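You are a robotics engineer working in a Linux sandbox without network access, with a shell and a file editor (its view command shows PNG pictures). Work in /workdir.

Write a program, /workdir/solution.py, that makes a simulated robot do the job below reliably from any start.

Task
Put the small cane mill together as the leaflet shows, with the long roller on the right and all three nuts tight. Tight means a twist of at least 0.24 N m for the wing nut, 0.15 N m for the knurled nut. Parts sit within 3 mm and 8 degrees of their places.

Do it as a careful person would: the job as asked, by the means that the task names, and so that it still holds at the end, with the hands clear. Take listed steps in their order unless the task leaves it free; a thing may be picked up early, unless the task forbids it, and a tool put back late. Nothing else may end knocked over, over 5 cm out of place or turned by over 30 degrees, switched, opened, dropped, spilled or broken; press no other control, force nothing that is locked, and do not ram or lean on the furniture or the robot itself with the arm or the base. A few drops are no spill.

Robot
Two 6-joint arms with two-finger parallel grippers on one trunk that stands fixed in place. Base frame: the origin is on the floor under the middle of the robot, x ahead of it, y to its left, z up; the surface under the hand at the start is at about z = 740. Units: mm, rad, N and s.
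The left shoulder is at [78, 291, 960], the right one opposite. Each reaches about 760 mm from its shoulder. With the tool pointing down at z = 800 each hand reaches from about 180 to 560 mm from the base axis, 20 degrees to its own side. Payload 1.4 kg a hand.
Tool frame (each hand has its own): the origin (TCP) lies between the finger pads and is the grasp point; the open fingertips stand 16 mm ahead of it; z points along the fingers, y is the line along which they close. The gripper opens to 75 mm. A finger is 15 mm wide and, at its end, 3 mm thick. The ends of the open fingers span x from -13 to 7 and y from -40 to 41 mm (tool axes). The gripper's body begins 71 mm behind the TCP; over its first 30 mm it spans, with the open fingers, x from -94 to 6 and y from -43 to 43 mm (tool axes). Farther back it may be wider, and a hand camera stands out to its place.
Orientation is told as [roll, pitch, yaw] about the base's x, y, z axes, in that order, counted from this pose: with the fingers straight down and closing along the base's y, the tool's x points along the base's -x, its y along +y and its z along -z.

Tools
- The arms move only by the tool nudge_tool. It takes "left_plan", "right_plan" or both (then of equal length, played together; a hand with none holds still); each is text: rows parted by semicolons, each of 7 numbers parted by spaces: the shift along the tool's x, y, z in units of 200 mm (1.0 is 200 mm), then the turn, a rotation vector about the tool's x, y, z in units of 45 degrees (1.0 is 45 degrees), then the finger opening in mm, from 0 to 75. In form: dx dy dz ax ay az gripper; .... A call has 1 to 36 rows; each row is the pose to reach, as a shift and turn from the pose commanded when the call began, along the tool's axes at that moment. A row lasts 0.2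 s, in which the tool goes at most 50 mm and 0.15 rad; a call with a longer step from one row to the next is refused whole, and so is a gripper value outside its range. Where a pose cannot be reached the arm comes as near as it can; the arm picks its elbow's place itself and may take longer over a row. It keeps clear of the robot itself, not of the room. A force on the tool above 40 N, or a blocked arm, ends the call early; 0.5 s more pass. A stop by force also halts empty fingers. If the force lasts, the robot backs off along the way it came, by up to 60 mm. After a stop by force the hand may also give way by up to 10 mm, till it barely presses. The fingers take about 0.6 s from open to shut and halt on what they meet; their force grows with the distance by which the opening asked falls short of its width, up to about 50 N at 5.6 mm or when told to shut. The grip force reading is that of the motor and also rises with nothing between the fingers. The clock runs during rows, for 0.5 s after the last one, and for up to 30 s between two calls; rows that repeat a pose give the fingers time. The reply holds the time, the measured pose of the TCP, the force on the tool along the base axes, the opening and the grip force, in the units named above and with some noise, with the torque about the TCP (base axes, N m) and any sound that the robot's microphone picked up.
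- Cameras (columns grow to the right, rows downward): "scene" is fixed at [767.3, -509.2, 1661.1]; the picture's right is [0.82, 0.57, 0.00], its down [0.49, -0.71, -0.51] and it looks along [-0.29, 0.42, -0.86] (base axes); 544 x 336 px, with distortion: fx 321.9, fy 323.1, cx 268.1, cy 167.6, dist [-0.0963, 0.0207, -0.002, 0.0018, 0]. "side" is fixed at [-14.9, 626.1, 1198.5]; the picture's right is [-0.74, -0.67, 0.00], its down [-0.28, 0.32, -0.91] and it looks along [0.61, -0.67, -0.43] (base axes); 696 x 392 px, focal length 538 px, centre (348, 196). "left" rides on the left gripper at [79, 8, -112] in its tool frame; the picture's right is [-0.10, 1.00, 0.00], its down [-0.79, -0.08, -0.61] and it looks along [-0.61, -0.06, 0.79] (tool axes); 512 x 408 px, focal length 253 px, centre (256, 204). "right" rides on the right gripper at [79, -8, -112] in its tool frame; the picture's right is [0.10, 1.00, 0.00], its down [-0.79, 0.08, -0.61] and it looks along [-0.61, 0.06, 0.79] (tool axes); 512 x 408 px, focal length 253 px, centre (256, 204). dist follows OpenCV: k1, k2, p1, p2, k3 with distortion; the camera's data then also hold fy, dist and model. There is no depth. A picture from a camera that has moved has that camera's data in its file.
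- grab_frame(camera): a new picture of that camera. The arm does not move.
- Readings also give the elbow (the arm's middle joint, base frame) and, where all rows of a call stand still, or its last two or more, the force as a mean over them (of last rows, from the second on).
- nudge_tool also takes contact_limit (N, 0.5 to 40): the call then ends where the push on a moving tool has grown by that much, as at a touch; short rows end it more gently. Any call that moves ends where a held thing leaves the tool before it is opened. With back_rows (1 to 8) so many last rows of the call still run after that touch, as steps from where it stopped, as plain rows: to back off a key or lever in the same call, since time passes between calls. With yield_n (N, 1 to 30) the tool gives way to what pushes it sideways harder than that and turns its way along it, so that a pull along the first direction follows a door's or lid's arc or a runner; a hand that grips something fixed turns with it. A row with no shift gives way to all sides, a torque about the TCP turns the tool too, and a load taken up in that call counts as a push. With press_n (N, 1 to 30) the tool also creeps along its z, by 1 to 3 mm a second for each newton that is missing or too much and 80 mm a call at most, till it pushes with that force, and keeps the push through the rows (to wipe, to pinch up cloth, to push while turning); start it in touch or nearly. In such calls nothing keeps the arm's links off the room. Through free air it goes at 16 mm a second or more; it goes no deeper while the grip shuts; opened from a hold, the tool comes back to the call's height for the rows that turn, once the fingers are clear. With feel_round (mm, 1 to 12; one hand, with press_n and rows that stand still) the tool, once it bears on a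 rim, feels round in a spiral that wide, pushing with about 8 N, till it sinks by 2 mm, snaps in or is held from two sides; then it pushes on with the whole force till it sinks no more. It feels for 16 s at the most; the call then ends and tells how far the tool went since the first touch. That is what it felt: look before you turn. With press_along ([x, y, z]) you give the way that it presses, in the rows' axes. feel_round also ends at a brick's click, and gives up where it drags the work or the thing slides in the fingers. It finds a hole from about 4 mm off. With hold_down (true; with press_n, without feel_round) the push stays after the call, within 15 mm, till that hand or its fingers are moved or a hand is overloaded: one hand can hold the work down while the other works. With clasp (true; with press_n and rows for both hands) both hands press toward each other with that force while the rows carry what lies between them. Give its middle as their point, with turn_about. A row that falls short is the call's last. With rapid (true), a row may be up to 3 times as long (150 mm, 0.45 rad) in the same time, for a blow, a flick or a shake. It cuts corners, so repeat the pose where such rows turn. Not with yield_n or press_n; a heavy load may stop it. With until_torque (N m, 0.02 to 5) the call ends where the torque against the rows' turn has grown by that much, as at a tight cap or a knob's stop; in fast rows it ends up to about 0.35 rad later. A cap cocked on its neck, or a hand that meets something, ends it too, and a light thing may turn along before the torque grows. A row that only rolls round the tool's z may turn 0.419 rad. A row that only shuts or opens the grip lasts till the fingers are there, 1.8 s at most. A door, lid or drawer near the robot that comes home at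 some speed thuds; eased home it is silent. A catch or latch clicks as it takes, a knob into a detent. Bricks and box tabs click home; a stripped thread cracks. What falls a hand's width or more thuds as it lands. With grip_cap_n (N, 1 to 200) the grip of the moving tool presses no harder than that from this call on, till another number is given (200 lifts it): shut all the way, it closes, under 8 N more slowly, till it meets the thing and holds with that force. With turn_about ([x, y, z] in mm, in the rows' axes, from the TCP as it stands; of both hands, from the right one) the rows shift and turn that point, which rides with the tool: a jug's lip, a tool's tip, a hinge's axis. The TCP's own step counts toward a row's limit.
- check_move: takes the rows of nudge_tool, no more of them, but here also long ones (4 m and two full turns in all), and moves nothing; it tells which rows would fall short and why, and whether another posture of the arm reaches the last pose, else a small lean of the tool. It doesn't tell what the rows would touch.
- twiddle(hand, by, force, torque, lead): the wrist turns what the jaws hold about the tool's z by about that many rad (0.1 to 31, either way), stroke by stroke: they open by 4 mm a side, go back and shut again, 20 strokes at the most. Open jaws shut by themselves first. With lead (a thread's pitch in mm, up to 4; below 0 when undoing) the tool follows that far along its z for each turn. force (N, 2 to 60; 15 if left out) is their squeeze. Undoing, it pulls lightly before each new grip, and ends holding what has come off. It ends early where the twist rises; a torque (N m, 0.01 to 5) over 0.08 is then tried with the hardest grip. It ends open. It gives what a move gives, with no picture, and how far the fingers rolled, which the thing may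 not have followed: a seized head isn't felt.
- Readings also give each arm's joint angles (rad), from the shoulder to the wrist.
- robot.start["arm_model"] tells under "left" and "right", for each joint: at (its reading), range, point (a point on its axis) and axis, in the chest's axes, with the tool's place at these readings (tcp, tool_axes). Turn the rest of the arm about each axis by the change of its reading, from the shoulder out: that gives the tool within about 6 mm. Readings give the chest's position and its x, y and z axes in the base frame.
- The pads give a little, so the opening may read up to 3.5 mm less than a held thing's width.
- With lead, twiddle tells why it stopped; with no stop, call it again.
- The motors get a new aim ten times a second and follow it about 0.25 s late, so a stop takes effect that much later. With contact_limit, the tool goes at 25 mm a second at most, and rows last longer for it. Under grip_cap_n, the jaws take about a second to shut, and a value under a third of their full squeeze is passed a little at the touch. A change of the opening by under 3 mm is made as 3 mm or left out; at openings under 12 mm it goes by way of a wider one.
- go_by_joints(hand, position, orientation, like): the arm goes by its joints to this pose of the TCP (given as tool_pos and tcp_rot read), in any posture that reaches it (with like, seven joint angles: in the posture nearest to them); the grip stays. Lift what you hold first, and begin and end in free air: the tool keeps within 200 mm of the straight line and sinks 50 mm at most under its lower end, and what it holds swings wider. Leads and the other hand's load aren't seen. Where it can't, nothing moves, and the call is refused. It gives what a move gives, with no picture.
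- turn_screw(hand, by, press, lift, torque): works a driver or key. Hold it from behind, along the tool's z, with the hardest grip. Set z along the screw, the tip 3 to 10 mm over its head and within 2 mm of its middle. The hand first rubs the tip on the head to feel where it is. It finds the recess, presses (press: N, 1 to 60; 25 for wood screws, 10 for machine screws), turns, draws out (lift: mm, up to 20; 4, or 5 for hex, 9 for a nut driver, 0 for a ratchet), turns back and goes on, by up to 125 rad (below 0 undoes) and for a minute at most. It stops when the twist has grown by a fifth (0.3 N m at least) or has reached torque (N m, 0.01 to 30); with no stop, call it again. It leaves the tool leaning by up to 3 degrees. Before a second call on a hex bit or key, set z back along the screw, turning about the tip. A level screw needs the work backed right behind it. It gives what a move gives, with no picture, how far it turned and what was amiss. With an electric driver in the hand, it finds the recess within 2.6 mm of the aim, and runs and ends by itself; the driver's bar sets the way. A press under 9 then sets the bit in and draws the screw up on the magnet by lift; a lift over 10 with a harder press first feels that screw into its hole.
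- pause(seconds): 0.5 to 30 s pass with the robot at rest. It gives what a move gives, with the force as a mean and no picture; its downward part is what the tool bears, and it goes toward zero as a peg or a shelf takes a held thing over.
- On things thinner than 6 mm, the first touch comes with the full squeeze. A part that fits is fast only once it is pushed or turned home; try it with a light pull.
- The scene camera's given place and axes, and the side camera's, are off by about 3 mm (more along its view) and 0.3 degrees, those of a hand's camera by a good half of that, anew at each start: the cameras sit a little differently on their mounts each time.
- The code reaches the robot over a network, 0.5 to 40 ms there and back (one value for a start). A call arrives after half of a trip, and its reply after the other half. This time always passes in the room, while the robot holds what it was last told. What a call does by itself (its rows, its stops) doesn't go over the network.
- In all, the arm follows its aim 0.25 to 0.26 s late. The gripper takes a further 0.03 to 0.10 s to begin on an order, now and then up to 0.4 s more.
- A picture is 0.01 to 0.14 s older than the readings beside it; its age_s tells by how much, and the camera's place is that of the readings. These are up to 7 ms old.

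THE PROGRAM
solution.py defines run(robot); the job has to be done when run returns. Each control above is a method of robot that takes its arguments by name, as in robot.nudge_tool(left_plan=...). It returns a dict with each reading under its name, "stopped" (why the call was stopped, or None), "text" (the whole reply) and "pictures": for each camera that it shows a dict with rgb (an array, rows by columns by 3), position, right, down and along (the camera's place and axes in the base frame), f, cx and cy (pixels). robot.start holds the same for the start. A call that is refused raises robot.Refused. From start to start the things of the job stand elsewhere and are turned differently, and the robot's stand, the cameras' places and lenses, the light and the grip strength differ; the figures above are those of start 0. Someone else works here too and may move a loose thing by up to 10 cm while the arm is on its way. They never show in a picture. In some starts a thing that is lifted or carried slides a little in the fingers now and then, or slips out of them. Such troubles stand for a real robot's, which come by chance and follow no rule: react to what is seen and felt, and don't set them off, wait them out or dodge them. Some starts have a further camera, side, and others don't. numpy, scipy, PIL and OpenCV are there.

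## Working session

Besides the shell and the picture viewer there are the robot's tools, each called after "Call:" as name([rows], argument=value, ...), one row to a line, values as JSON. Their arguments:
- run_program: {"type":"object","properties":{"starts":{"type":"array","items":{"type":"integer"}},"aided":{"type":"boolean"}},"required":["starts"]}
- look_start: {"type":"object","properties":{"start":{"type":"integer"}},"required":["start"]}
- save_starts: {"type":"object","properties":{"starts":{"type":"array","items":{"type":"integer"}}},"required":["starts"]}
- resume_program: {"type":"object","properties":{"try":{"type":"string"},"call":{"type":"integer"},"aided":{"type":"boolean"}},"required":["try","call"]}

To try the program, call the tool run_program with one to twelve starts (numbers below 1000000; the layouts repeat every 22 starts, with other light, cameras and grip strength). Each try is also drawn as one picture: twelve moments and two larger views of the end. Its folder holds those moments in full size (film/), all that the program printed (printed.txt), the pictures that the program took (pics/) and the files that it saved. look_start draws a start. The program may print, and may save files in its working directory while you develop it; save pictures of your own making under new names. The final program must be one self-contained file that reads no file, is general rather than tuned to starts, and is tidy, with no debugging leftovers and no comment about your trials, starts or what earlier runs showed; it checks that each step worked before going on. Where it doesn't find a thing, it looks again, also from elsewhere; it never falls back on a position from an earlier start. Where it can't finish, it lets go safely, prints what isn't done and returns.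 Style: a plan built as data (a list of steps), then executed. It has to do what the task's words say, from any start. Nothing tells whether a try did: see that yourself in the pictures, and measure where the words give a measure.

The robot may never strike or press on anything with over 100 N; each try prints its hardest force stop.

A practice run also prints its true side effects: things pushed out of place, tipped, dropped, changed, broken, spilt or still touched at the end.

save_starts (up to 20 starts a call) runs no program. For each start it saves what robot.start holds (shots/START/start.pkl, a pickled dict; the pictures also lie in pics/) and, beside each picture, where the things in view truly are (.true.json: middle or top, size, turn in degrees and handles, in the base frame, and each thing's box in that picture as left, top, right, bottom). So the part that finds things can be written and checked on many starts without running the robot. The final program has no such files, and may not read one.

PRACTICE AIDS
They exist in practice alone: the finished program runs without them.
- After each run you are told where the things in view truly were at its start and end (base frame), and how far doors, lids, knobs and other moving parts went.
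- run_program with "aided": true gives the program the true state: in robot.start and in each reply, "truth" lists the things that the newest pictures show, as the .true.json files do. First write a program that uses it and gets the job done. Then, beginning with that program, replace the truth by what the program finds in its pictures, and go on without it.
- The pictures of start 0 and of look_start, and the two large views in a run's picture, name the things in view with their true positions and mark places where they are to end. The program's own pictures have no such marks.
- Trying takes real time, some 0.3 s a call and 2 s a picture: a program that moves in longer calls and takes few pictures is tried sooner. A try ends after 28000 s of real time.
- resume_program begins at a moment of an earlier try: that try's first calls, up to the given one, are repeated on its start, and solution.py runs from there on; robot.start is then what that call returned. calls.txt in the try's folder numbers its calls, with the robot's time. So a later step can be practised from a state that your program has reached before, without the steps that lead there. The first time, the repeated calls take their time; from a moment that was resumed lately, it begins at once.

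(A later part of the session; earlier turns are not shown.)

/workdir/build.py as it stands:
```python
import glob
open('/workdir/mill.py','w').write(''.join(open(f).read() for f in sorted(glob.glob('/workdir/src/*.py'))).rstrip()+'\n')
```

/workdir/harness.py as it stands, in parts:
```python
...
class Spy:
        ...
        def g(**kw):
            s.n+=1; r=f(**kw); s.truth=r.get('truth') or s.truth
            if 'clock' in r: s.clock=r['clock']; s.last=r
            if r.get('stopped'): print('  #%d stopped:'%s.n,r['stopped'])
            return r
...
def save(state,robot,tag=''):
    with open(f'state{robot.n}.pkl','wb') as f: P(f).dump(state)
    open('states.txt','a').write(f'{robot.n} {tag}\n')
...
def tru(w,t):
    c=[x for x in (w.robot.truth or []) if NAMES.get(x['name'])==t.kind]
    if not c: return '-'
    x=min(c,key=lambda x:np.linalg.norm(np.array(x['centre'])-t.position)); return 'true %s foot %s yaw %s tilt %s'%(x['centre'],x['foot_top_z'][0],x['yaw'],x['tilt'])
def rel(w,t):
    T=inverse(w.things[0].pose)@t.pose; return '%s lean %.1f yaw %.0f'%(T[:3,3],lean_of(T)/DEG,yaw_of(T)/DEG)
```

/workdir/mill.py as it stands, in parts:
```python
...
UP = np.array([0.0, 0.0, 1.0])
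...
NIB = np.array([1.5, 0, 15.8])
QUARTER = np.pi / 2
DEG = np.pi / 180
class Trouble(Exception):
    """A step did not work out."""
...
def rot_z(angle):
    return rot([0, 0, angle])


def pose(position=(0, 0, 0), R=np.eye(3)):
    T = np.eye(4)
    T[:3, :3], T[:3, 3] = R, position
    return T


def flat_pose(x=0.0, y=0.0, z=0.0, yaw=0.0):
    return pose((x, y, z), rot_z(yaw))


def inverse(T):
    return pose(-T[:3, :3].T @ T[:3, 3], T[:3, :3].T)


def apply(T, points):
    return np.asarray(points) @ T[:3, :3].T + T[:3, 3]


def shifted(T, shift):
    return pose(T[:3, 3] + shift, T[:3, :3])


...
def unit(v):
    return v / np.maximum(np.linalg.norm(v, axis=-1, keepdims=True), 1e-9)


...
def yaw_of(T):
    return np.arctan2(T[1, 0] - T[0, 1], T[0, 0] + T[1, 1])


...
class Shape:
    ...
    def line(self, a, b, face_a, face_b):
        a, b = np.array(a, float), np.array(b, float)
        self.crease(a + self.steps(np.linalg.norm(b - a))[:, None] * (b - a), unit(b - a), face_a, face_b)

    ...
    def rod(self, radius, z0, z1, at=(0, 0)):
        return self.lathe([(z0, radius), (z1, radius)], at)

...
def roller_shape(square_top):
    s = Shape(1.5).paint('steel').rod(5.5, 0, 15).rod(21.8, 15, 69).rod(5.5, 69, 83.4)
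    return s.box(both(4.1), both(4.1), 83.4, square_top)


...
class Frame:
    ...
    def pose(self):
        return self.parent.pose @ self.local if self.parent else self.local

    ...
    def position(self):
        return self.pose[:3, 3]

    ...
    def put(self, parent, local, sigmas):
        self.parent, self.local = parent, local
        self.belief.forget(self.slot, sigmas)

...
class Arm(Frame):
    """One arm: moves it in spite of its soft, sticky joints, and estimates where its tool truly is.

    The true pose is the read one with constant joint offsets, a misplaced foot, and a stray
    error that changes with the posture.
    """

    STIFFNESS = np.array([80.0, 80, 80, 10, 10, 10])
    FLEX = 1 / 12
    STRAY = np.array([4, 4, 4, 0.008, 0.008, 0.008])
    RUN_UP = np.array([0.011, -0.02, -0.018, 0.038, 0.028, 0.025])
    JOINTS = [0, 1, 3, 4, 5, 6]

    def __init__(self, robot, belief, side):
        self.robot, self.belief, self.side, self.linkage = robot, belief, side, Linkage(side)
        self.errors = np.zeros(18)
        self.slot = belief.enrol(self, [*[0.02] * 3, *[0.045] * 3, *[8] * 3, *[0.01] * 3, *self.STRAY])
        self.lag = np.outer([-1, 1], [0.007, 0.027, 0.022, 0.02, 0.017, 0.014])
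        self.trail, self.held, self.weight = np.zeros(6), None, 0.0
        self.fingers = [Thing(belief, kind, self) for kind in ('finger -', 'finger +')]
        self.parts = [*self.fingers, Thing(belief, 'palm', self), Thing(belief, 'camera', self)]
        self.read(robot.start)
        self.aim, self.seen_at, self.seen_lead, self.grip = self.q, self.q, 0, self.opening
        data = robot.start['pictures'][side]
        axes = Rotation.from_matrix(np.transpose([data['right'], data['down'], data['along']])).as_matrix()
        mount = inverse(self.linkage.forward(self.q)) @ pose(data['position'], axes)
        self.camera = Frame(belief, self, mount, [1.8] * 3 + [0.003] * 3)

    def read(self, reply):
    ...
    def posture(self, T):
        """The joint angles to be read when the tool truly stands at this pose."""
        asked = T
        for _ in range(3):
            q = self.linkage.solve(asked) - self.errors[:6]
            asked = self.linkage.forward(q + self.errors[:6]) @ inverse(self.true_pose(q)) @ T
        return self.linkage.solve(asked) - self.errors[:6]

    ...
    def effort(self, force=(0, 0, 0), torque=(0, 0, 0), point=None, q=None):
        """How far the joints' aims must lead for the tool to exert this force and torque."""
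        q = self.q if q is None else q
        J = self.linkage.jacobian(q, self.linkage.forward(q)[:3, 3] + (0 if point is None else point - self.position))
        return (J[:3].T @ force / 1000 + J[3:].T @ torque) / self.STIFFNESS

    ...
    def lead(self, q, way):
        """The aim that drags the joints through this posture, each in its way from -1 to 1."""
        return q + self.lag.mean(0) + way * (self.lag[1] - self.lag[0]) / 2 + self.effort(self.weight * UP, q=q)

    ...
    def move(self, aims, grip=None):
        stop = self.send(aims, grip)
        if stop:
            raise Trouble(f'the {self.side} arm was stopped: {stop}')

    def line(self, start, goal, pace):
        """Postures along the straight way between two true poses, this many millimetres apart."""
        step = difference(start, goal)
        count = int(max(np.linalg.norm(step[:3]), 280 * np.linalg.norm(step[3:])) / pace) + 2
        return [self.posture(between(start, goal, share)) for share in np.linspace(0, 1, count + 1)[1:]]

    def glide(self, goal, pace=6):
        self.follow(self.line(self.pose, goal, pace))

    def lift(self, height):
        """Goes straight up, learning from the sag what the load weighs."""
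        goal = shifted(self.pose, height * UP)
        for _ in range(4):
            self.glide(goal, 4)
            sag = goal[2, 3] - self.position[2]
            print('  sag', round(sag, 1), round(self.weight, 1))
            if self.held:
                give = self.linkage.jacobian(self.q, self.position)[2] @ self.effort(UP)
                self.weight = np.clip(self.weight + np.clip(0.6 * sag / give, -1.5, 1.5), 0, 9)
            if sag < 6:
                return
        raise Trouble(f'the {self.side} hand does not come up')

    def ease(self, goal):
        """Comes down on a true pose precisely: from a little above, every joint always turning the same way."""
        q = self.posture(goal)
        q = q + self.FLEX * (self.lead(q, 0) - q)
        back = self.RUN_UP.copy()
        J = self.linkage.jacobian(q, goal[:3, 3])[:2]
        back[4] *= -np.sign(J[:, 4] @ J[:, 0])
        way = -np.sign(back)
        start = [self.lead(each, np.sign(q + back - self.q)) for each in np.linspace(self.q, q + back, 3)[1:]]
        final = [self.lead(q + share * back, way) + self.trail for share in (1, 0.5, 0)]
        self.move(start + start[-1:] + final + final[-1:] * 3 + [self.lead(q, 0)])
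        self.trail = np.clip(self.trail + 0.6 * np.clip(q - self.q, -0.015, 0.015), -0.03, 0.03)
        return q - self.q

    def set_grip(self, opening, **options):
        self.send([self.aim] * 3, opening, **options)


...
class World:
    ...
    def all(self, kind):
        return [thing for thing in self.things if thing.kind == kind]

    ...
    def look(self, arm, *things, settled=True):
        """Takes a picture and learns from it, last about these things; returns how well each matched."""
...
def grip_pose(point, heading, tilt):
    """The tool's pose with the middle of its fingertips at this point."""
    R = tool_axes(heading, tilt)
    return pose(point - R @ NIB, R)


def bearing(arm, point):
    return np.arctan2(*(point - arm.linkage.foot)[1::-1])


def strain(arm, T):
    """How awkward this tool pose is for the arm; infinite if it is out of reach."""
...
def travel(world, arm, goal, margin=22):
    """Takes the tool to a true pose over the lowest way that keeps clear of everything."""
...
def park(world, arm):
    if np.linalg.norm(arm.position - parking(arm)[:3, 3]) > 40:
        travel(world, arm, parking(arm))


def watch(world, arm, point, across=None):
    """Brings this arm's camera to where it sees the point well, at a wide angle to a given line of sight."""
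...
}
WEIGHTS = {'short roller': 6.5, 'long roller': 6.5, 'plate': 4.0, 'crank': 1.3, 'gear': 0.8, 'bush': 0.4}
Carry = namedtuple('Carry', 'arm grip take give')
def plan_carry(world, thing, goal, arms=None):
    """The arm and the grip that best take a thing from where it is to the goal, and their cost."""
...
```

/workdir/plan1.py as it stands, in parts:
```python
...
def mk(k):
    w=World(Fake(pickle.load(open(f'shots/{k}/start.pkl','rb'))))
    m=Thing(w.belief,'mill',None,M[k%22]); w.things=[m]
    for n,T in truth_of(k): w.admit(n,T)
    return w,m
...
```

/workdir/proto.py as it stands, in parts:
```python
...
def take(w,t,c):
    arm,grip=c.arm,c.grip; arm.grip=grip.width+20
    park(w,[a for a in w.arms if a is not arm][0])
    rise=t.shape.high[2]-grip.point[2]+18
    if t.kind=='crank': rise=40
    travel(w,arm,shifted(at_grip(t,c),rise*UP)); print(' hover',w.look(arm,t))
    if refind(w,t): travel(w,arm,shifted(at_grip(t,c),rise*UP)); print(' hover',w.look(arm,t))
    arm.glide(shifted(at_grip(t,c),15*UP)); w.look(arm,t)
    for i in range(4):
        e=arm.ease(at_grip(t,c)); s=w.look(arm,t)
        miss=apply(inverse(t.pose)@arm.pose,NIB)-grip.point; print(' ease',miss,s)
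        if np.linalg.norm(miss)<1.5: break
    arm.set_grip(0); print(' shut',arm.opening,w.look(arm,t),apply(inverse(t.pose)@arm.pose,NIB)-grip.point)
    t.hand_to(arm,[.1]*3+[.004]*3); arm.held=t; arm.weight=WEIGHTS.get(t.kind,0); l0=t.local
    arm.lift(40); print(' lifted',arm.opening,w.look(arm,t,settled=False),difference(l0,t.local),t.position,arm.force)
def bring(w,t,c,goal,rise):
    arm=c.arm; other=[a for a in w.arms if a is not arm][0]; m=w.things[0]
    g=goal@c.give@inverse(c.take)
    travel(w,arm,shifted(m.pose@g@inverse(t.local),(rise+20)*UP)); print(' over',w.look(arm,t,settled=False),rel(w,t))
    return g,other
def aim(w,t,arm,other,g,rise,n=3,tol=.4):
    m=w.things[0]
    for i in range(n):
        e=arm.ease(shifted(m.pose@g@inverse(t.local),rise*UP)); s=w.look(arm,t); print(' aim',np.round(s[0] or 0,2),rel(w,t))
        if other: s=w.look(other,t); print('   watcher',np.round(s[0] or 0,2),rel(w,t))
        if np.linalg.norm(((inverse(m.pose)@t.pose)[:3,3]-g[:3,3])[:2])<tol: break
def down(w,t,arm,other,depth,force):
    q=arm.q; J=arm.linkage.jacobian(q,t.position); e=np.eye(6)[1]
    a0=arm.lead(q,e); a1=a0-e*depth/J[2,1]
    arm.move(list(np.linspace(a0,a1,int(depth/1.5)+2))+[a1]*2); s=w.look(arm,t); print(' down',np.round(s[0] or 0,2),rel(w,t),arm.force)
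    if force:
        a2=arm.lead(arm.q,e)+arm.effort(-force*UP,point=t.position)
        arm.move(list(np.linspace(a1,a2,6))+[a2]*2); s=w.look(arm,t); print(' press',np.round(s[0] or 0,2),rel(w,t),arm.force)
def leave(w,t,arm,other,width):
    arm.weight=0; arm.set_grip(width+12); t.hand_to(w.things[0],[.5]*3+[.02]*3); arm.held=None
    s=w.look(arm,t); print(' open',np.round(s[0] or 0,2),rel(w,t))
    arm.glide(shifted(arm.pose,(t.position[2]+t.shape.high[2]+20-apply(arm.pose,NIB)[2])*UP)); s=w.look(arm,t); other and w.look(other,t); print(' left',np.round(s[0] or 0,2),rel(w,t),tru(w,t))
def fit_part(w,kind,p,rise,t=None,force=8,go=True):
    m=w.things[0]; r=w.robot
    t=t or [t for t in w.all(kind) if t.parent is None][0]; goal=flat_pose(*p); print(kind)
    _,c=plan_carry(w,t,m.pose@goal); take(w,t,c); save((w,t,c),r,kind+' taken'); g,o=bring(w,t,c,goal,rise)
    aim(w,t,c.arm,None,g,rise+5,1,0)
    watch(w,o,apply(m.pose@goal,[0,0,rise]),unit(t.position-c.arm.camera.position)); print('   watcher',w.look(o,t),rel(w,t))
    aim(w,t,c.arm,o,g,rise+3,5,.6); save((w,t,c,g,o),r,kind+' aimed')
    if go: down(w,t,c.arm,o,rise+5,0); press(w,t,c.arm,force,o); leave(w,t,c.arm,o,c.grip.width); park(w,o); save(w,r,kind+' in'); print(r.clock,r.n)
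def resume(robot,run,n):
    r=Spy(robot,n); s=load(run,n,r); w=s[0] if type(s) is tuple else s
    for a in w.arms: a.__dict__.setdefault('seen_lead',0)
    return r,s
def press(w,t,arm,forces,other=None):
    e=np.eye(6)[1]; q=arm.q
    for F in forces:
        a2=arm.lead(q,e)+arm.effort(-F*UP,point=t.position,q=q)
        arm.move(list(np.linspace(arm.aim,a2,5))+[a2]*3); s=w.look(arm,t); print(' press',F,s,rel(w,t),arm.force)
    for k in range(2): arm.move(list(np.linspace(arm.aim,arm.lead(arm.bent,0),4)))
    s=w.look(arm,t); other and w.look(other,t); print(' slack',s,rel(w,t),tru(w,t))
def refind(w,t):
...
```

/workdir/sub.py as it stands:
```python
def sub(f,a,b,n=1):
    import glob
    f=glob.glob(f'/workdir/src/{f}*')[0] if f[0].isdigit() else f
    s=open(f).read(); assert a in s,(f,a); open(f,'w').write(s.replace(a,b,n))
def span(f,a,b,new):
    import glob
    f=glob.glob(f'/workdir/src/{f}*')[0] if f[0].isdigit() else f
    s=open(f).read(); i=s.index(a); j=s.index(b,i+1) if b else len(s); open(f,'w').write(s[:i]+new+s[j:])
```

Call:
resume_program(try="016_start0", call=153, aided=true)

```text
start 0: the program ran to its end; ended at 411 s after 107 calls; force stops 0; side effects: none; picture: runs/017_start0/film.png
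truly, at the start (base frame, mm): brass bush middle [416.0, 31.0, 750.0], turned -126.0 degrees; short roller middle [654.0, 249.0, 799.0], turned -104.0 degrees; mill gear middle [620.0, -220.0, 749.0], turned -90.0 degrees; brass bush middle [558.0, 138.0, 750.0], turned -115.0 degrees; long roller middle [637.0, 179.0, 811.0], turned -104.0 degrees; mill gear middle [619.0, -304.0, 749.0], turned -97.0 degrees; bridge plate middle [439.0, 191.0, 757.0], turned -51.0 degrees; mill crank middle [553.0, -306.0, 770.0], turned -95.0 degrees; drain strainer middle [549.0, 247.0, 755.0], turned -99.0 degrees; wing nut middle [401.0, -101.0, 750.0], turned -23.0 degrees; wing nut middle [412.0, -284.0, 750.0], turned 30.0 degrees; knurled nut middle [344.0, -231.0, 747.0], turned -108.0 degrees; bridge rest middle [439.0, 191.0, 746.0], turned -51.0 degrees; drilled block middle [646.0, 214.0, 751.0], turned -104.0 degrees
truly, at the end (base frame, mm): brass bush middle [535.0, -74.0, 791.0], turned 156.0 degrees; short roller middle [347.0, -7.0, 762.0], turned 87.0 degrees; mill gear middle [620.0, -220.0, 749.0], turned -90.0 degrees; brass bush middle [535.0, -26.0, 791.0], turned -126.0 degrees; long roller middle [499.0, -20.0, 811.0], turned 169.0 degrees; mill gear middle [619.0, -304.0, 749.0], turned -97.0 degrees; bridge plate middle [439.0, 191.0, 757.0], turned -51.0 degrees; mill crank middle [553.0, -306.0, 770.0], turned -95.0 degrees; drain strainer middle [418.0, -30.0, 755.0], turned -149.0 degrees; wing nut middle [401.0, -101.0, 750.0], turned -23.0 degrees; wing nut middle [412.0, -284.0, 750.0], turned 30.0 degrees; knurled nut middle [344.0, -231.0, 747.0], turned -108.0 degrees; cane mill leaflet middle [823.0, -170.0, 873.0], turned -77.0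 degrees; bridge rest middle [439.0, 191.0, 746.0], turned -51.0 degrees; drilled block middle [645.0, 214.0, 751.0], turned -104.0 degrees
 19.6  77.96] lean 2.2 yaw -120
   watcher 0.48 [ 7.63 19.93 77.98] lean 1.9 yaw -120
 aim 0.7 [ 6.03 21.84 71.73] lean 1.5 yaw -120
   watcher 0.5 [ 5.67 22.16 71.69] lean 1.3 yaw -120
 aim 0.63 [ 2.39 20.12 67.2 ] lean 0.7 yaw -120
   watcher 0.6 [ 2.23 20.29 67.08] lean 0.5 yaw -120
 aim 0.58 [ 0.92 23.45 65.25] lean 0.6 yaw -120
   watcher 0.64 [ 0.93 23.48 65.3 ] lean 0.4 yaw -120
MOVED short roller 0.57 0.73 [ 0.36  1.16  0.57  0.02 -0.01  0.  ]
 aim 0.73 [ 3.74 22.69 64.96] lean 2.0 yaw -120
   watcher 0.42 [ 3.32 23.06 64.76] lean 1.6 yaw -120
 down 0.73 [ 4.95 21.91 61.6 ] lean 1.7 yaw -120 [-5.   2.9 -3.9]
 press 8 [0.72] [ 4.88 21.95 60.74] lean 1.7 yaw -120 [-7.8  4.6  1.8]
 slack [0.73] [ 5.13 21.83 60.85] lean 1.3 yaw -119 true [539.0, -27.0, 853.0] foot 801.0 yaw -120.0 tilt 1
 open 0.09 [24.89  7.56 79.66] lean 6.2 yaw -120
MOVED short roller 0.13 0.35 [ 3.75  8.64  2.9  -0.1   0.01  0.  ]
 left 0.1 [30.26  0.3  83.47] lean 0.4 yaw -120 true [348.0, 7.0, 762.0] foot 732.0 yaw 87.0 tilt 90
327.1 206
long roller
 hover [0.59]
 ease [ -0.13 -15.28 -19.13] [0.6]
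 ease [ -0.55  -7.89 -12.71] [0.6]
 ease [-0.12 -2.42 -3.82] [0.56]
 ease [ 0.55 -0.09 -2.05] [0.55]
 shut 7.9 [0.56] [-0.11 -0.18 -1.92]
  sag 10.6 6.5
  sag 8.5 7.4
  sag 6.0 8.0
 lifted 7.9 [0.61] [ 0.4   1.73  0.42  0.03 -0.    0.  ] [640.44 176.49 785.07] [ 2.  -0.5 -7.2]
 over [0.63] [  8.89 -28.53 104.61] lean 3.9 yaw -135
 aim 0.62 [ 14.05 -35.37  95.33] lean 4.7 yaw -135
   watcher [0.34] [ 15.19 -36.57  94.38] lean 4.5 yaw -135
 aim 0.56 [ 11.88 -32.88  83.83] lean 3.5 yaw -135
   watcher 0.39 [ 11.96 -32.95  83.46] lean 3.3 yaw -135
 aim 0.53 [  6.84 -29.98  75.54] lean 2.4 yaw -135
   watcher 0.46 [  6.76 -29.83  75.21] lean 2.2 yaw -135
 aim 0.51 [  6.45 -29.66  71.98] lean 1.9 yaw -135
   watcher 0.56 [  6.37 -29.55  71.84] lean 1.8 yaw -135
 aim 0.49 [  5.15 -26.61  68.3 ] lean 1.5 yaw -135
   watcher 0.51 [  4.95 -26.33  68.36] lean 1.5 yaw -135
 aim 0.45 [  3.84 -27.21  68.88] lean 1.3 yaw -135
   watcher 0.53 [  3.83 -27.11  68.65] lean 1.3 yaw -135
 down 0.46 [  9.72 -31.35  72.23] lean 2.7 yaw -135 [-10.2   6.1  -4.9]
 press 8 [0.44] [  3.53 -26.84  59.84] lean 0.8 yaw -135 [ 3.7 -2.   2.1]
 slack [0.47] [  5.87 -28.58  61.62] lean 1.2 yaw -135 true [540.0, -78.0, 866.0] foot 803.0 yaw -135.0 tilt 0
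 open 0.09 [ 34.3  -50.45  98.89] lean 9.0 yaw -135
 left 0.06 [ 34.29 -50.45  98.9 ] lean 9.0 yaw -135 true [499.0, -20.0, 811.0] foot 775.0 yaw 169.0 tilt 82
410.8 260
```

```bash
cd /workdir; head -16 runs/017_start0/printed.txt; cat runs/017_start0/states.txt; cat > solution.py <<'E'
import sys; sys.path.insert(0,'/workdir')
from proto import *
def probe(a,tag):
    q=a.q.copy(); back=a.RUN_UP*2; way=-np.sign(back); out=[]
    for s in (1,-1,1,-1):
        a.move([a.lead(q+s*back,-s*way)]*4+[a.lead(q+k*s*back,s*way) for k in (.75,.5,.25,0,0,0,0)]); out.append(a.aim-a.q)
    out=np.array(out); mid=out.mean(0); u=a.effort(UP)
    print(tag,'half',(abs(out[::2].mean(0)-out[1::2].mean(0))*500).round(),'mid',(mid*1000).round(),'unit',(u*1000).round(1),'W',mid[1:4]/u[1:4])
def run(robot):
    r,(w,t,c)=resume(robot,'017_start0',int(open('/workdir/runs/017_start0/states.txt').read().split()[0])); a=c.arm; a.weight=6.5
    a.glide(shifted(a.pose,60*UP)); probe(a,'far')
    travel(w,a,grip_pose(np.array([535,-26,1000]),-30*DEG,40*DEG)); probe(a,'mill')
    b=w.right
    for p in ((640,-250,900,-14,40),(535,26,1000,30,40),(420,-200,820,10,20)):
        if p[1]>0: travel(w,a,grip_pose(np.array([500,300,1000]),0,40*DEG))
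        travel(w,b,grip_pose(np.array(p[:3]),p[3]*DEG,p[4]*DEG)); probe(b,'empty')
E
```

```text
short roller
MOVED short roller 0.48 0.65 [ 1.31  1.04  0.05  0.02  0.01 -0.03]
 hover [0.65]
 ease [-0.63  4.29 10.11] [0.64]
 ease [-0.22 -0.11  2.2 ] [0.64]
 ease [0.13 1.25 1.35] [0.63]
 ease [-0.73 -1.06 -3.65] [0.67]
 shut 7.9 [0.59] [-0.55 -0.72 -3.72]
  sag 10.3 6.5
  sag 2.5 7.4
 lifted 7.9 [0.72] [ 0.43  0.01  0.12 -0.   -0.01  0.  ] [659.46 246.31 787.43] [12.5 -0.3 -4.4]
 over [0.75] [ 5.15 22.64 96.78] lean 2.3 yaw -121
 aim 0.75 [10.67 15.28 88.37] lean 3.4 yaw -120
   watcher [0.46] [11.47 14.77 87.36] lean 3.2 yaw -120
 aim 0.73 [ 8.03 19.6  77.96] lean 2.2 yaw -120
   watcher 0.48 [ 7.63 19.93 77.98] lean 1.9 yaw -120
171 short roller taken
192 short roller aimed
206 short roller in
225 long roller taken
246 long roller aimed
260 long roller in
```

Call:
resume_program(try="017_start0", call=171)

```text
start 0: the program ran to its end; ended at 362 s after 26 calls; force stops 0; side effects: moenda idle is still touched; picture: runs/018_start0/film.png
truly, at the start (base frame, mm): brass bush middle [416.0, 31.0, 750.0], turned -126.0 degrees; short roller middle [654.0, 249.0, 799.0], turned -104.0 degrees; mill gear middle [620.0, -220.0, 749.0], turned -90.0 degrees; brass bush middle [558.0, 138.0, 750.0], turned -115.0 degrees; long roller middle [637.0, 179.0, 811.0], turned -104.0 degrees; mill gear middle [619.0, -304.0, 749.0], turned -97.0 degrees; bridge plate middle [439.0, 191.0, 757.0], turned -51.0 degrees; mill crank middle [553.0, -306.0, 770.0], turned -95.0 degrees; drain strainer middle [549.0, 247.0, 755.0], turned -99.0 degrees; wing nut middle [401.0, -101.0, 750.0], turned -23.0 degrees; wing nut middle [412.0, -284.0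, 750.0], turned 30.0 degrees; knurled nut middle [344.0, -231.0, 747.0], turned -108.0 degrees; bridge rest middle [439.0, 191.0, 746.0], turned -51.0 degrees; drilled block middle [646.0, 214.0, 751.0], turned -104.0 degrees
truly, at the end (base frame, mm): brass bush middle [535.0, -74.0, 791.0], turned 156.0 degrees; short roller middle [500.0, 301.0, 964.0], turned -90.0 degrees; mill gear middle [620.0, -220.0, 749.0], turned -90.0 degrees; brass bush middle [535.0, -26.0, 791.0], turned -127.0 degrees; long roller middle [637.0, 179.0, 811.0], turned -104.0 degrees; mill gear middle [619.0, -304.0, 749.0], turned -97.0 degrees; bridge plate middle [439.0, 191.0, 757.0], turned -51.0 degrees; mill crank middle [553.0, -306.0, 770.0], turned -95.0 degrees; drain strainer middle [475.0, -50.0, 795.0], turned -139.0 degrees; wing nut middle [401.0, -101.0, 750.0], turned -23.0 degrees; wing nut middle [412.0, -284.0, 750.0], turned 30.0 degrees; knurled nut middle [344.0, -231.0, 747.0], turned -108.0 degrees; bridge rest middle [439.0, 191.0, 746.0], turned -51.0 degrees; drilled block middle [646.0, 214.0, 751.0], turned -104.0 degrees; cane mill leaflet middle [823.0, -170.0, 873.0], turned -77.0 degrees
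far half [ 7. 40. 24. 26. 14. 13.] mid [  0. -40. -33. -67.  -9.   3.] unit [  0.   -7.2  -4.6 -11.6  -1.4  -0. ] W [5.65 7.24 5.79]
mill half [ 8. 37. 23. 27. 15. 14.] mid [ -1. -39. -36. -67.   4.  -0.] unit [  0.   -6.9  -4.6 -12.7   0.4  -0.1] W [5.6 7.9 5.3]
empty half [ 7. 35. 15. 14. 18. 15.] mid [ 0. -7.  1. -1. -0. -1.] unit [  0.   -7.   -4.7 -12.7   1.9   0.2] W [ 1.04 -0.11  0.1 ]
empty half [ 6. 33. 13. 15. 16. 14.] mid [ 1. -3. -7.  3.  2. -0.] unit [  0.   -6.9  -4.7 -13.4   0.4   0.1] W [ 0.37  1.52 -0.23]
empty half [ 7. 27. 18. 19. 18. 14.] mid [ 0. -2. -5. -0. -0. -0.] unit [ 0.  -4.4 -3.3 -5.5  0.   0.1] W [0.55 1.44 0.  ]
```

```bash
cd /workdir; python3 - <<'E'
from sub import *
sub('75',"'short roller': 6.5, 'long roller': 6.5, 'plate': 4.0","'short roller': 5.5, 'long roller': 5.6, 'plate': 4.0")
sub('50',"        self.lag = np.outer([-1, 1], [0.007, 0.027, 0.022, 0.02, 0.017, 0.014])\n","")
sub('50',"        self.trail, self.held, self.weight = np.zeros(6), None, 0.0\n","        self.held, self.weight = None, 0.0\n        self.trail, self.doubt, self.eased_at = np.zeros(6), np.zeros((7, 7)), np.zeros(6)\n")
sub('50',"    FLEX = 1 / 12\n","    FRICTION = np.array([0.007, 0.013, 0.016, 0.017, 0.017, 0.014])\n    SAG = np.array([0, -0.004, -0.003, 0, 0, 0])\n    FLEX = 1 / 12\n")
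sub('50',"        return q + self.lag.mean(0) + way * (self.lag[1] - self.lag[0]) / 2 + self.effort(self.weight * UP, q=q)","""        load = self.effort(self.weight * UP, q=q)
        friction = self.FRICTION + 0.15 * abs(load) + 0.0054 * abs(self.effort(1000 * UP, q=q)[1]) * SHOULDER
        return q + self.SAG + load + way * friction""".replace("0.0054 * abs(self.effort(1000 * UP, q=q)[1]) * SHOULDER","3 * abs(self.effort(UP, q=q)) * SHOULDER"))
sub('00',"QUARTER =","SHOULDER = np.eye(6)[1]\nQUARTER =")
span('50',"    def lift(self","    def ease(self",'''    def lift(self, height):
        """Goes straight up by at least about this much."""
        goal, sag = shifted(self.pose, height * UP), 0
        for _ in range(3):
            self.glide(shifted(goal, sag * UP), 4)
            sag += goal[2, 3] - self.position[2]
            if goal[2, 3] - self.position[2] < 6:
                return
        raise Trouble(f'the {self.side} hand does not come up')

    def bear(self, weight):
        """Takes a load on or off."""
        self.weight = weight
        self.doubt[6], self.doubt[:, 6] = 0, 0
        self.doubt[6, 6] = (0.2 * weight) ** 2

    def relax(self):
        """Lets the joints go slack where they are."""
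        for _ in range(1 + (abs(self.aim - self.lead(self.q, 0)).max() > 0.08)):
            self.move(np.linspace(self.aim, self.lead(self.bent + self.FLEX * (self.lead(self.q, 0) - self.q), 0), 4)[1:])

''')
span('50',"        self.trail = np.clip(","    def set_grip",'''        self.adapt(q)

    def adapt(self, q):
        """Learns from how far an easing missed this posture how the joints trail and what the load weighs."""
        self.doubt[:6, :6] += np.eye(6) * min(0.006, 0.0012 + 0.01 * np.linalg.norm(q - self.eased_at)) ** 2
        causes = np.c_[np.eye(6), self.effort(UP)]
        gain = self.doubt @ causes.T @ np.linalg.inv(causes @ self.doubt @ causes.T + 0.002 ** 2 * np.eye(6))
        change = gain @ np.clip(q - self.q, -0.025, 0.025)
        self.trail, self.weight = np.clip(self.trail + change[:6], -0.02, 0.02), self.weight + change[6]
        self.doubt, self.eased_at = self.doubt - gain @ causes @ self.doubt, q

''')
sub('50',"3 * abs(self.effort(UP, q=q))","3 * abs(self.effort(UP, q=q))")
sub('proto.py',"arm.weight=WEIGHTS.get(t.kind,0)","arm.bear(WEIGHTS.get(t.kind,0.1))")
sub('proto.py',"arm.weight=0; arm.set_grip","assert abs(inverse(w.things[0].pose)@t.pose)[2,3]<t.seat+3\n    arm.bear(0); arm.relax(); arm.set_grip")
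sub('proto.py',"goal=flat_pose(*p); print(kind)","goal=flat_pose(*p); print(kind); t.seat=p[2]")
sub('proto.py',"    for k in range(2): arm.move(list(np.linspace(arm.aim,arm.lead(arm.bent,0),4)))\n","    arm.relax()\n")
sub('proto.py',"a.__dict__.setdefault('seen_lead',0)","\n        if not hasattr(a,'doubt'): a.seen_lead,a.trail,a.doubt,a.eased_at=0,np.zeros(6),np.zeros((7,7)),np.zeros(6)")
sub('proto.py',"aim(w,t,c.arm,None,g,rise+5,1,0)","aim(w,t,c.arm,None,g,rise+8,1,0)",5)
sub('proto.py',"print(' aim',","print(' aim w%.1f'%arm.weight,")
E
python3 build.py; cat > solution.py <<'E'
import sys; sys.path.insert(0,'/workdir')
from proto import *
def run(robot):
    r,w=resume(robot,'016_start0',153)
    fit_part(w,'short roller',(0,24,45.5,-30*DEG),15,force=(8,))
    fit_part(w,'long roller',(0,-24,45.5,45*DEG),15,force=(8,))
E
```

```text
(no output)
```

Call:
resume_program(try="016_start0", call=153, aided=true)

```text
start 0: the program ran to its end; ended at 373 s after 79 calls; force stops 0; side effects: none; picture: runs/019_start0/film.png
truly, at the start (base frame, mm): brass bush middle [416.0, 31.0, 750.0], turned -126.0 degrees; short roller middle [654.0, 249.0, 799.0], turned -104.0 degrees; mill gear middle [620.0, -220.0, 749.0], turned -90.0 degrees; brass bush middle [558.0, 138.0, 750.0], turned -115.0 degrees; long roller middle [637.0, 179.0, 811.0], turned -104.0 degrees; mill gear middle [619.0, -304.0, 749.0], turned -97.0 degrees; bridge plate middle [439.0, 191.0, 757.0], turned -51.0 degrees; mill crank middle [553.0, -306.0, 770.0], turned -95.0 degrees; drain strainer middle [549.0, 247.0, 755.0], turned -99.0 degrees; wing nut middle [401.0, -101.0, 750.0], turned -23.0 degrees; wing nut middle [412.0, -284.0, 750.0], turned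 30.0 degrees; knurled nut middle [344.0, -231.0, 747.0], turned -108.0 degrees; bridge rest middle [439.0, 191.0, 746.0], turned -51.0 degrees; drilled block middle [646.0, 214.0, 751.0], turned -104.0 degrees
truly, at the end (base frame, mm): brass bush middle [535.0, -74.0, 791.0], turned 156.0 degrees; short roller middle [535.0, -26.0, 838.0], turned -119.0 degrees; mill gear middle [620.0, -220.0, 749.0], turned -90.0 degrees; brass bush middle [535.0, -26.0, 791.0], turned -127.0 degrees; long roller middle [535.0, -74.0, 850.0], turned -135.0 degrees; mill gear middle [619.0, -304.0, 749.0], turned -97.0 degrees; bridge plate middle [439.0, 191.0, 757.0], turned -51.0 degrees; mill crank middle [553.0, -306.0, 770.0], turned -95.0 degrees; drain strainer middle [475.0, -50.0, 795.0], turned -139.0 degrees; wing nut middle [401.0, -101.0, 750.0], turned -23.0 degrees; wing nut middle [412.0, -284.0, 750.0], turned 30.0 degrees; knurled nut middle [344.0, -231.0, 747.0], turned -108.0 degrees; cane mill leaflet middle [823.0, -170.0, 873.0], turned -77.0 degrees; bridge rest middle [439.0, 191.0, 746.0], turned -51.0 degrees; drilled block middle [642.0, 215.0, 751.0], turned -105.0 degrees
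short roller
MOVED short roller 0.49 0.66 [ 1.33  0.89  0.04  0.02  0.01 -0.01]
 hover [0.66]
 ease [1.95 0.09 0.88] [0.64]
 ease [-0.89  0.17  0.43] [0.66]
 shut 7.9 [0.63] [-0.3   0.38  0.43]
 lifted 7.9 [0.71] [ 0.21  0.16  0.13  0.   -0.01  0.  ] [651.12 246.52 792.33] [ 8.2 -0.5 -3.6]
 over [0.69] [-1.88 27.8  81.52] lean 0.3 yaw -120
 aim w5.3 0.7 [ 1.35 19.95 71.18] lean 0.7 yaw -120
   watcher [0.45] [ 1.35 20.02 70.9 ] lean 0.3 yaw -120
 aim w5.2 0.68 [ 0.35 24.26 63.17] lean 0.2 yaw -120
   watcher 0.41 [ 0.37 24.24 62.7 ] lean 0.3 yaw -120
 down 0.62 [ 0.09 24.44 47.16] lean 1.1 yaw -120 [-6.6  3.8 -3.5]
 press 8 [0.63] [ 0.48 24.11 46.63] lean 1.0 yaw -120 [-3.1  1.2  6.7]
 slack [0.64] [ 0.47 24.36 46.98] lean 1.3 yaw -120 true [536.0, -27.0, 839.0] foot 787.0 yaw -120.0 tilt 2
 open 0.61 [ 0.53 23.73 47.14] lean 1.6 yaw -120
MOVED short roller 0.39 0.6 [-3.78 -0.62 -0.55 -0.03  0.02  0.04]
 left 0.63 [ 1.69 27.36 46.56] lean 0.8 yaw -118 true [535.0, -26.0, 838.0] foot 787.0 yaw -120.0 tilt 1
308.3 191
long roller
 hover [0.63]
 ease [ 0.76  0.33 -1.66] [0.56]
 ease [-0.6   0.4  -0.94] [0.58]
 shut 7.9 [0.56] [-0.27  0.57 -0.97]
 lifted 7.9 [0.63] [ 0.26  1.77  0.35  0.02 -0.01 -0.  ] [632.8  179.11 790.5 ] [ 2.4 -1.  -5.6]
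 over [0.61] [ -4.7  -20.45  76.08] lean 0.7 yaw -135
 aim w5.0 0.63 [  3.32 -24.75  73.53] lean 1.1 yaw -135
   watcher [0.35] [  3.27 -24.57  73.06] lean 0.7 yaw -135
 aim w5.0 0.54 [  1.45 -24.63  65.31] lean 0.6 yaw -135
   watcher 0.28 [  1.31 -24.36  65.06] lean 0.4 yaw -135
 aim w5.0 0.53 [  0.9  -24.32  62.6 ] lean 0.1 yaw -135
   watcher 0.37 [  0.74 -24.07  62.27] lean 0.2 yaw -135
 down 0.5 [ -0.26 -24.45  46.7 ] lean 1.1 yaw -135 [-6.   3.1 -2.9]
 press 8 [0.5] [ -0.11 -24.53  46.65] lean 1.0 yaw -135 [-9.5  6.   4.3]
 slack [0.51] [ -0.08 -24.37  46.82] lean 1.4 yaw -135 true [536.0, -76.0, 851.0] foot 787.0 yaw -135.0 tilt 2
 open 0.61 [  0.22 -25.77  47.24] lean 2.2 yaw -135
MOVED long roller 0.38 0.61 [-1.07 -1.47 -0.37 -0.04 -0.01  0.07]
 left 0.59 [ -0.14 -23.93  46.8 ] lean 1.2 yaw -132 true [535.0, -74.0, 850.0] foot 787.0 yaw -135.0 tilt 0
373.4 232
```

```bash
cd /workdir; python3 - <<'E'
from sub import *
sub('20',"rod(5.5, 0, 15).rod(21.8, 15, 69)","rod(5.5, 0, 14).rod(21.8, 14, 69)")
E
python3 build.py; cat >> proto.py <<'E'
def sink(w,t,arm,other,g,zs):
    m=w.things[0]
    for z in zs:
        G=m.pose@shifted(g,(z-g[2,3])*UP)@inverse(t.local); here=shifted(G,(arm.position[2]-G[2,3])*UP)
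        qs=arm.line(here,G,2.5); way=np.sign(qs[-1]-arm.posture(here))*[0,1,1,1,0,0]
        aims=[arm.lead(q,way) for q in qs]; arm.move(aims+aims[-1:]*2)
        s=w.look(arm,t); s2=other and w.look(other,t); T=inverse(m.pose)@t.pose; print(' sink',z,s,s2,rel(w,t),'%.2f'%(yaw_of(T)/DEG),arm.force)
E
cat > solution.py <<'E'
import sys; sys.path.insert(0,'/workdir')
from proto import *
def run(robot):
    r,w=resume(robot,'019_start0',232); m=w.things[0]
    for k,y,a in (('short roller',24,-30),('long roller',-24,45)): w.all(k)[0].put(m,flat_pose(0,y,47,a*DEG),[.4,.4,.3,.01,.01,.05])
    t=w.all('plate')[0]; goal=flat_pose(0,0,118.2,QUARTER); t.seat=118.2
    _,c=plan_carry(w,t,m.pose@goal); take(w,t,c); save((w,t,c),r,'taken'); g,o=bring(w,t,c,goal,56)
    aim(w,t,c.arm,None,g,64,1,0)
    watch(w,o,apply(m.pose,[0,0,150]),unit(t.position-c.arm.camera.position)); print('   watcher',w.look(o,t),rel(w,t))
    aim(w,t,c.arm,o,g,59,5,.6); save((w,t,c,g,o),r,'aimed')
    for k in('short roller','long roller'): print(rel(w,w.all(k)[0]))
    sink(w,t,c.arm,o,g,(164,153,145,136,126,114))
E
```

```text
(no output)
```

Call:
resume_program(try="019_start0", call=232, aided=true)

```text
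start 0: the program ran to its end; ended at 427 s after 43 calls; force stops 0; side effects: moenda bridge is still touched; picture: runs/020_start0/film.png
truly, at the start (base frame, mm): brass bush middle [416.0, 31.0, 750.0], turned -126.0 degrees; short roller middle [654.0, 249.0, 799.0], turned -104.0 degrees; mill gear middle [620.0, -220.0, 749.0], turned -90.0 degrees; brass bush middle [558.0, 138.0, 750.0], turned -115.0 degrees; long roller middle [637.0, 179.0, 811.0], turned -104.0 degrees; mill gear middle [619.0, -304.0, 749.0], turned -97.0 degrees; bridge plate middle [439.0, 191.0, 757.0], turned -51.0 degrees; mill crank middle [553.0, -306.0, 770.0], turned -95.0 degrees; drain strainer middle [549.0, 247.0, 755.0], turned -99.0 degrees; wing nut middle [401.0, -101.0, 750.0], turned -23.0 degrees; wing nut middle [412.0, -284.0, 750.0], turned 30.0 degrees; knurled nut middle [344.0, -231.0, 747.0], turned -108.0 degrees; bridge rest middle [439.0, 191.0, 746.0], turned -51.0 degrees; drilled block middle [646.0, 214.0, 751.0], turned -104.0 degrees
truly, at the end (base frame, mm): brass bush middle [535.0, -74.0, 791.0], turned 156.0 degrees; short roller middle [535.0, -26.0, 838.0], turned -119.0 degrees; mill gear middle [620.0, -220.0, 749.0], turned -90.0 degrees; brass bush middle [535.0, -26.0, 791.0], turned -127.0 degrees; long roller middle [535.0, -74.0, 851.0], turned -135.0 degrees; mill gear middle [619.0, -304.0, 749.0], turned -97.0 degrees; bridge plate middle [535.0, -51.0, 864.0], turned -90.0 degrees; mill crank middle [553.0, -306.0, 770.0], turned -95.0 degrees; drain strainer middle [475.0, -50.0, 795.0], turned -139.0 degrees; wing nut middle [401.0, -101.0, 750.0], turned -23.0 degrees; wing nut middle [412.0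, -284.0, 750.0], turned 30.0 degrees; knurled nut middle [344.0, -231.0, 747.0], turned -108.0 degrees; bridge rest middle [440.0, 191.0, 746.0], turned -51.0 degrees; drilled block middle [642.0, 215.0, 751.0], turned -105.0 degrees; cane mill leaflet middle [823.0, -170.0, 873.0], turned -77.0 degrees
 hover [0.75]
 ease [-1.45 -1.46 -1.23] [0.74]
 ease [0.75 0.35 0.31] [0.75]
 shut 31.7 [0.78] [0.61 0.19 0.4 ]
 lifted 31.7 [0.78] [-0.01  0.06  0.13 -0.   -0.   -0.  ] [431.62 192.95 788.67] [-0.9  0.  -5.6]
 over [0.8] [  5.64   2.81 210.61] lean 2.2 yaw -90
 aim w4.0 0.8 [ -0.33   3.43 172.25] lean 0.3 yaw -90
   watcher [0.82] [ -0.35   3.68 171.99] lean 0.2 yaw -90
 aim w4.0 0.77 [ -1.03   0.86 177.71] lean 0.2 yaw -90
   watcher 0.84 [ -1.06   0.81 177.37] lean 0.3 yaw -90
 aim w4.0 0.77 [ -0.02  -0.03 179.07] lean 0.3 yaw -90
   watcher 0.85 [ -0.04  -0.09 178.87] lean 0.3 yaw -90
[-0.26 24.76 47.37] lean 0.6 yaw -29
[ -0.25 -24.08  46.95] lean 0.4 yaw 46
 sink 164 [0.71] [0.77] [ -0.31   0.18 162.73] lean 0.3 yaw -90 -89.87 [17.3 -7.7 -1.6]
 sink 153 [0.72] [0.79] [ -0.34   0.26 148.39] lean 0.5 yaw -90 -89.88 [20.5 -8.4 -2. ]
 sink 145 [0.72] [0.79] [ -0.92   0.77 139.9 ] lean 0.7 yaw -90 -89.98 [18.5 -6.9 -2.3]
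 sink 136 [0.67] [0.77] [ -1.     0.85 129.4 ] lean 0.7 yaw -90 -90.10 [ 1.1 -0.1 -0.3]
 sink 126 [0.69] [0.76] [ -0.67   0.7  123.09] lean 0.5 yaw -90 -90.17 [3.  0.  0.5]
 sink 114 [0.64] [0.76] [  0.22  -0.36 117.53] lean 0.1 yaw -90 -90.06 [ 9.4 -2.5  5.4]
```

```bash
cd /workdir; cat runs/020_start0/states.txt
cat > t4.py <<'E'
from plan1 import *
for k in (0,6):
    w,m=mk(k)
    for name,p in (('studL',(0,85,135)),('studR',(0,-85,135)),('knurl',(0,-24,168))):
      for a in w.arms:
        P=apply(m.pose,p); b=bearing(a,P); out=[]
        for tilt in (15,25,35,45,55):
            ok=[h for h in range(-130,131,5) if strain(a,grip_pose(P,b+h*DEG,tilt*DEG))<4.5]
            out.append('%d:%s'%(tilt,(min(ok),max(ok),len(ok)*5-5) if ok else '-'))
        print(k,name,a.side,round(b/DEG),*out)
E
python3 t4.py
```

```text
245 taken
257 aimed
0 studL left -30 15:- 25:(-50, 50, 100) 35:(-65, 65, 130) 45:(-70, 70, 140) 55:(-70, 70, 140)
0 studL right 35 15:- 25:- 35:(-45, 45, 90) 45:(-55, 55, 110) 55:(-60, 60, 120)
0 studR left -43 15:- 25:- 35:- 45:(-20, 20, 40) 55:(-40, 40, 80)
0 studR right 19 15:(-70, 70, 140) 25:(-80, 80, 160) 35:(-80, 80, 160) 45:(-80, 80, 160) 55:(-80, 80, 160)
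0 knurl left -39 15:- 25:- 35:- 45:(-40, 40, 80) 55:(-50, 50, 100)
0 knurl right 25 15:- 25:(-50, 50, 100) 35:(-65, 65, 130) 45:(-70, 70, 140) 55:(-70, 70, 140)
6 studL left -37 15:- 25:- 35:(-30, 30, 60) 45:(-50, 50, 100) 55:(-55, 55, 110)
6 studL right 27 15:- 25:(-50, 50, 100) 35:(-65, 65, 130) 45:(-70, 70, 140) 55:(-70, 70, 140)
6 studR left -48 15:- 25:- 35:- 45:- 55:-
6 studR right 9 15:(-100, 100, 200) 25:(-90, 90, 180) 35:(-85, 85, 170) 45:(-85, 85, 170) 55:(-80, 80, 160)
6 knurl left -44 15:- 25:- 35:- 45:- 55:(-30, 30, 60)
6 knurl right 16 15:(-50, 50, 100) 25:(-75, 75, 150) 35:(-75, 75, 150) 45:(-75, 75, 150) 55:(-75, 75, 150)
```

```bash
cd /workdir; cat >> proto.py <<'E'
def about(P,a): return pose(P)@pose(R=rot_z(a))@pose(-P)
def stroke(arm,P,angle,force=0,pace=.14,grip=None,drop=0,start=None):
    T=arm.pose if start is None else start; n=int(abs(angle)/pace)+2
    qs=[arm.posture(shifted(about(P,angle*s)@T,-drop*s*UP)) for s in np.linspace(0,1,n)]
    ways=np.clip(np.diff(qs,axis=0)/.002,-1,1); aims=[arm.lead(q,y)+arm.effort(-force*UP,q=q) for q,y in zip(qs[1:],ways)]
    arm.move(aims+aims[-1:],grip)
E
cat > solution.py <<'E'
import sys; sys.path.insert(0,'/workdir')
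from proto import *
def run(robot):
    r,(w,t,c,g,o)=resume(robot,'020_start0',257); m=w.things[0]
    sink(w,t,c.arm,None,g,(164,145,126,114)); press(w,t,c.arm,(8,)); leave(w,t,c.arm,o,32); park(w,c.arm); save(w,r,'plate in')
    t=min(w.all('wing nut'),key=lambda t:t.position[1]); goal=flat_pose(0,-85.1,142.7,65*DEG)
    _,c=plan_carry(w,t,m.pose@goal,[w.right]); take(w,t,c); g,o=bring(w,t,c,goal,0); a=c.arm
    aim(w,t,c.arm,None,g,8,1,0)
    watch(w,o,apply(m.pose@goal,[0,0,0]),unit(t.position-c.arm.camera.position)); print('   watcher',w.look(o,t),rel(w,t))
    aim(w,t,c.arm,o,g,3,5,.6); save((w,t,c,g,o),r,'aimed')
    down(w,t,a,o,8,0); P=apply(m.pose@goal,[0,0,0])
    for i in range(3):
        stroke(a,P,-30*DEG,3); print(w.look(a,t),w.look(o,t),rel(w,t),a.force,a.moment,tru(w,t))
    a.relax(); save((w,t,c,g,o),r,'turned')
    press(w,t,a,(-3,)) if 0 else None
    a.glide(shifted(a.pose,8*UP)); print('pull',w.look(a,t),w.look(o,t),rel(w,t),a.force,tru(w,t))
E
```

```text
(no output)
```

Call:
resume_program(try="020_start0", call=257, aided=true)

```text
start 0: the program ran to its end; ended at 499 s after 68 calls; force stops 0; side effects: moenda nut1 is still touched; picture: runs/021_start0/film.png
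truly, at the start (base frame, mm): brass bush middle [416.0, 31.0, 750.0], turned -126.0 degrees; short roller middle [654.0, 249.0, 799.0], turned -104.0 degrees; mill gear middle [620.0, -220.0, 749.0], turned -90.0 degrees; brass bush middle [558.0, 138.0, 750.0], turned -115.0 degrees; long roller middle [637.0, 179.0, 811.0], turned -104.0 degrees; mill gear middle [619.0, -304.0, 749.0], turned -97.0 degrees; bridge plate middle [439.0, 191.0, 757.0], turned -51.0 degrees; mill crank middle [553.0, -306.0, 770.0], turned -95.0 degrees; drain strainer middle [549.0, 247.0, 755.0], turned -99.0 degrees; wing nut middle [401.0, -101.0, 750.0], turned -23.0 degrees; wing nut middle [412.0, -284.0, 750.0], turned 30.0 degrees; knurled nut middle [344.0, -231.0, 747.0], turned -108.0 degrees; bridge rest middle [439.0, 191.0, 746.0], turned -51.0 degrees; drilled block middle [646.0, 214.0, 751.0], turned -104.0 degrees
truly, at the end (base frame, mm): brass bush middle [535.0, -74.0, 791.0], turned 156.0 degrees; short roller middle [535.0, -26.0, 838.0], turned -119.0 degrees; mill gear middle [620.0, -220.0, 749.0], turned -90.0 degrees; brass bush middle [535.0, -26.0, 791.0], turned -127.0 degrees; long roller middle [535.0, -74.0, 850.0], turned -135.0 degrees; mill gear middle [619.0, -304.0, 749.0], turned -97.0 degrees; bridge plate middle [535.0, -51.0, 863.0], turned -90.0 degrees; mill crank middle [553.0, -306.0, 770.0], turned -95.0 degrees; drain strainer middle [475.0, -50.0, 795.0], turned -139.0 degrees; wing nut middle [401.0, -101.0, 750.0], turned -23.0 degrees; wing nut middle [535.0, -135.0, 886.0], turned -14.0 degrees; knurled nut middle [344.0, -231.0, 747.0], turned -108.0 degrees; cane mill leaflet middle [823.0, -170.0, 873.0], turned -77.0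 degrees; bridge rest middle [440.0, 191.0, 746.0], turned -51.0 degrees; drilled block middle [642.0, 215.0, 751.0], turned -105.0 degrees
 sink 164 [0.71] None [ -0.43   0.09 160.98] lean 0.3 yaw -90 -89.88 [19.6 -7.2 -1.7]
 sink 145 [0.7] None [ -0.58   0.41 137.98] lean 0.6 yaw -90 -89.84 [20.9 -8.  -2.4]
 sink 126 [0.68] None [ -0.93   1.   119.54] lean 0.5 yaw -90 -89.92 [ 4.2 -1.7 -0.6]
 sink 114 [0.66] None [  0.33  -0.41 117.82] lean 0.5 yaw -90 -90.04 [13.  -3.2  6.2]
 press 8 [0.64] [  0.31  -0.43 117.82] lean 0.5 yaw -90 [-5.9  3.4  6.5]
 slack [0.63] [  0.32  -0.34 117.84] lean 0.6 yaw -90 true [536.0, -51.0, 864.0] foot 858.0 yaw -90.0 tilt 1
 open 0.7 [  0.51  -0.35 118.4 ] lean 0.2 yaw -90
 left 0.85 [  0.52  -0.71 117.88] lean 0.0 yaw -90 true [535.0, -51.0, 863.0] foot 858.0 yaw -90.0 tilt 0
 hover [0.61]
 ease [-0.26 -0.39  0.55] [0.57]
 shut 14.2 [0.5] [-0.04 -0.24  0.47]
 lifted 14.2 [0.62] [ 0.02 -0.25  0.09  0.    0.    0.  ] [ 402.58 -284.09  778.59] [ 2.6 -0.3 -2.5]
 over [0.56] [ -3.44 -90.13 164.2 ] lean 0.1 yaw 65
 aim w0.1 0.55 [ -0.33 -81.83 150.82] lean 0.3 yaw 65
   watcher [0.21] [ -0.32 -81.83 150.76] lean 0.3 yaw 65
 aim w0.1 0.57 [  0.58 -85.   145.85] lean 0.2 yaw 65
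   watcher 0.33 [  1.34 -83.52 145.57] lean 0.4 yaw 65
 aim w0.1 0.56 [ -0.82 -85.34 146.21] lean 0.3 yaw 65
   watcher 0.47 [ -0.73 -85.43 146.85] lean 0.3 yaw 65
 aim w0.1 0.48 [  0.11 -86.12 143.91] lean 0.3 yaw 65
   watcher 0.52 [  0.18 -86.23 144.47] lean 0.2 yaw 65
MOVED wing nut 0.4 0.58 [-2.79  0.16  0.36 -0.    0.03  0.  ]
 aim w0.1 0.58 [ -1.23 -85.96 146.01] lean 1.6 yaw 65
   watcher 0.36 [ -0.4  -84.18 145.27] lean 1.6 yaw 65
 aim w0.1 0.51 [  1.72 -84.65 145.56] lean 0.1 yaw 65
   watcher 0.38 [  1.83 -84.55 145.88] lean 0.1 yaw 65
 down 0.52 [ -0.07 -85.45 136.66] lean 1.2 yaw 65 [-9.1 -2.9 -1.1]
[0.47] [0.41] [  0.11 -85.21 136.63] lean 1.6 yaw 36 [11.7  1.9  4.1] [0.02 0.08 0.18] true [535.0, -135.0, 886.0] foot 876.0 yaw 36.0 tilt 0
MOVED wing nut 0.34 0.51 [-1.59 -0.04 -0.3  -0.01 -0.01  0.  ]
[0.51] [0.26] [  0.77 -84.88 134.82] lean 0.6 yaw 6 [-9.9 -5.  -0.5] [ 0.01 -0.03  0.18] true [535.0, -135.0, 886.0] foot 876.0 yaw 6.0 tilt 0
[None] [0.31] [ -12.83 -106.35  136.73] lean 1.5 yaw -16 [ -9.6 -11.5  -1. ] [ 0.94 -0.22  1.76] true [535.0, -135.0, 886.0] foot 876.0 yaw -16.0 tilt 0
pull [0.51] [0.2] [-11.   -93.07 145.81] lean 1.9 yaw -16 [-7.7 -4.2 -8.3] true [535.0, -135.0, 886.0] foot 876.0 yaw -14.0 tilt 0
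```

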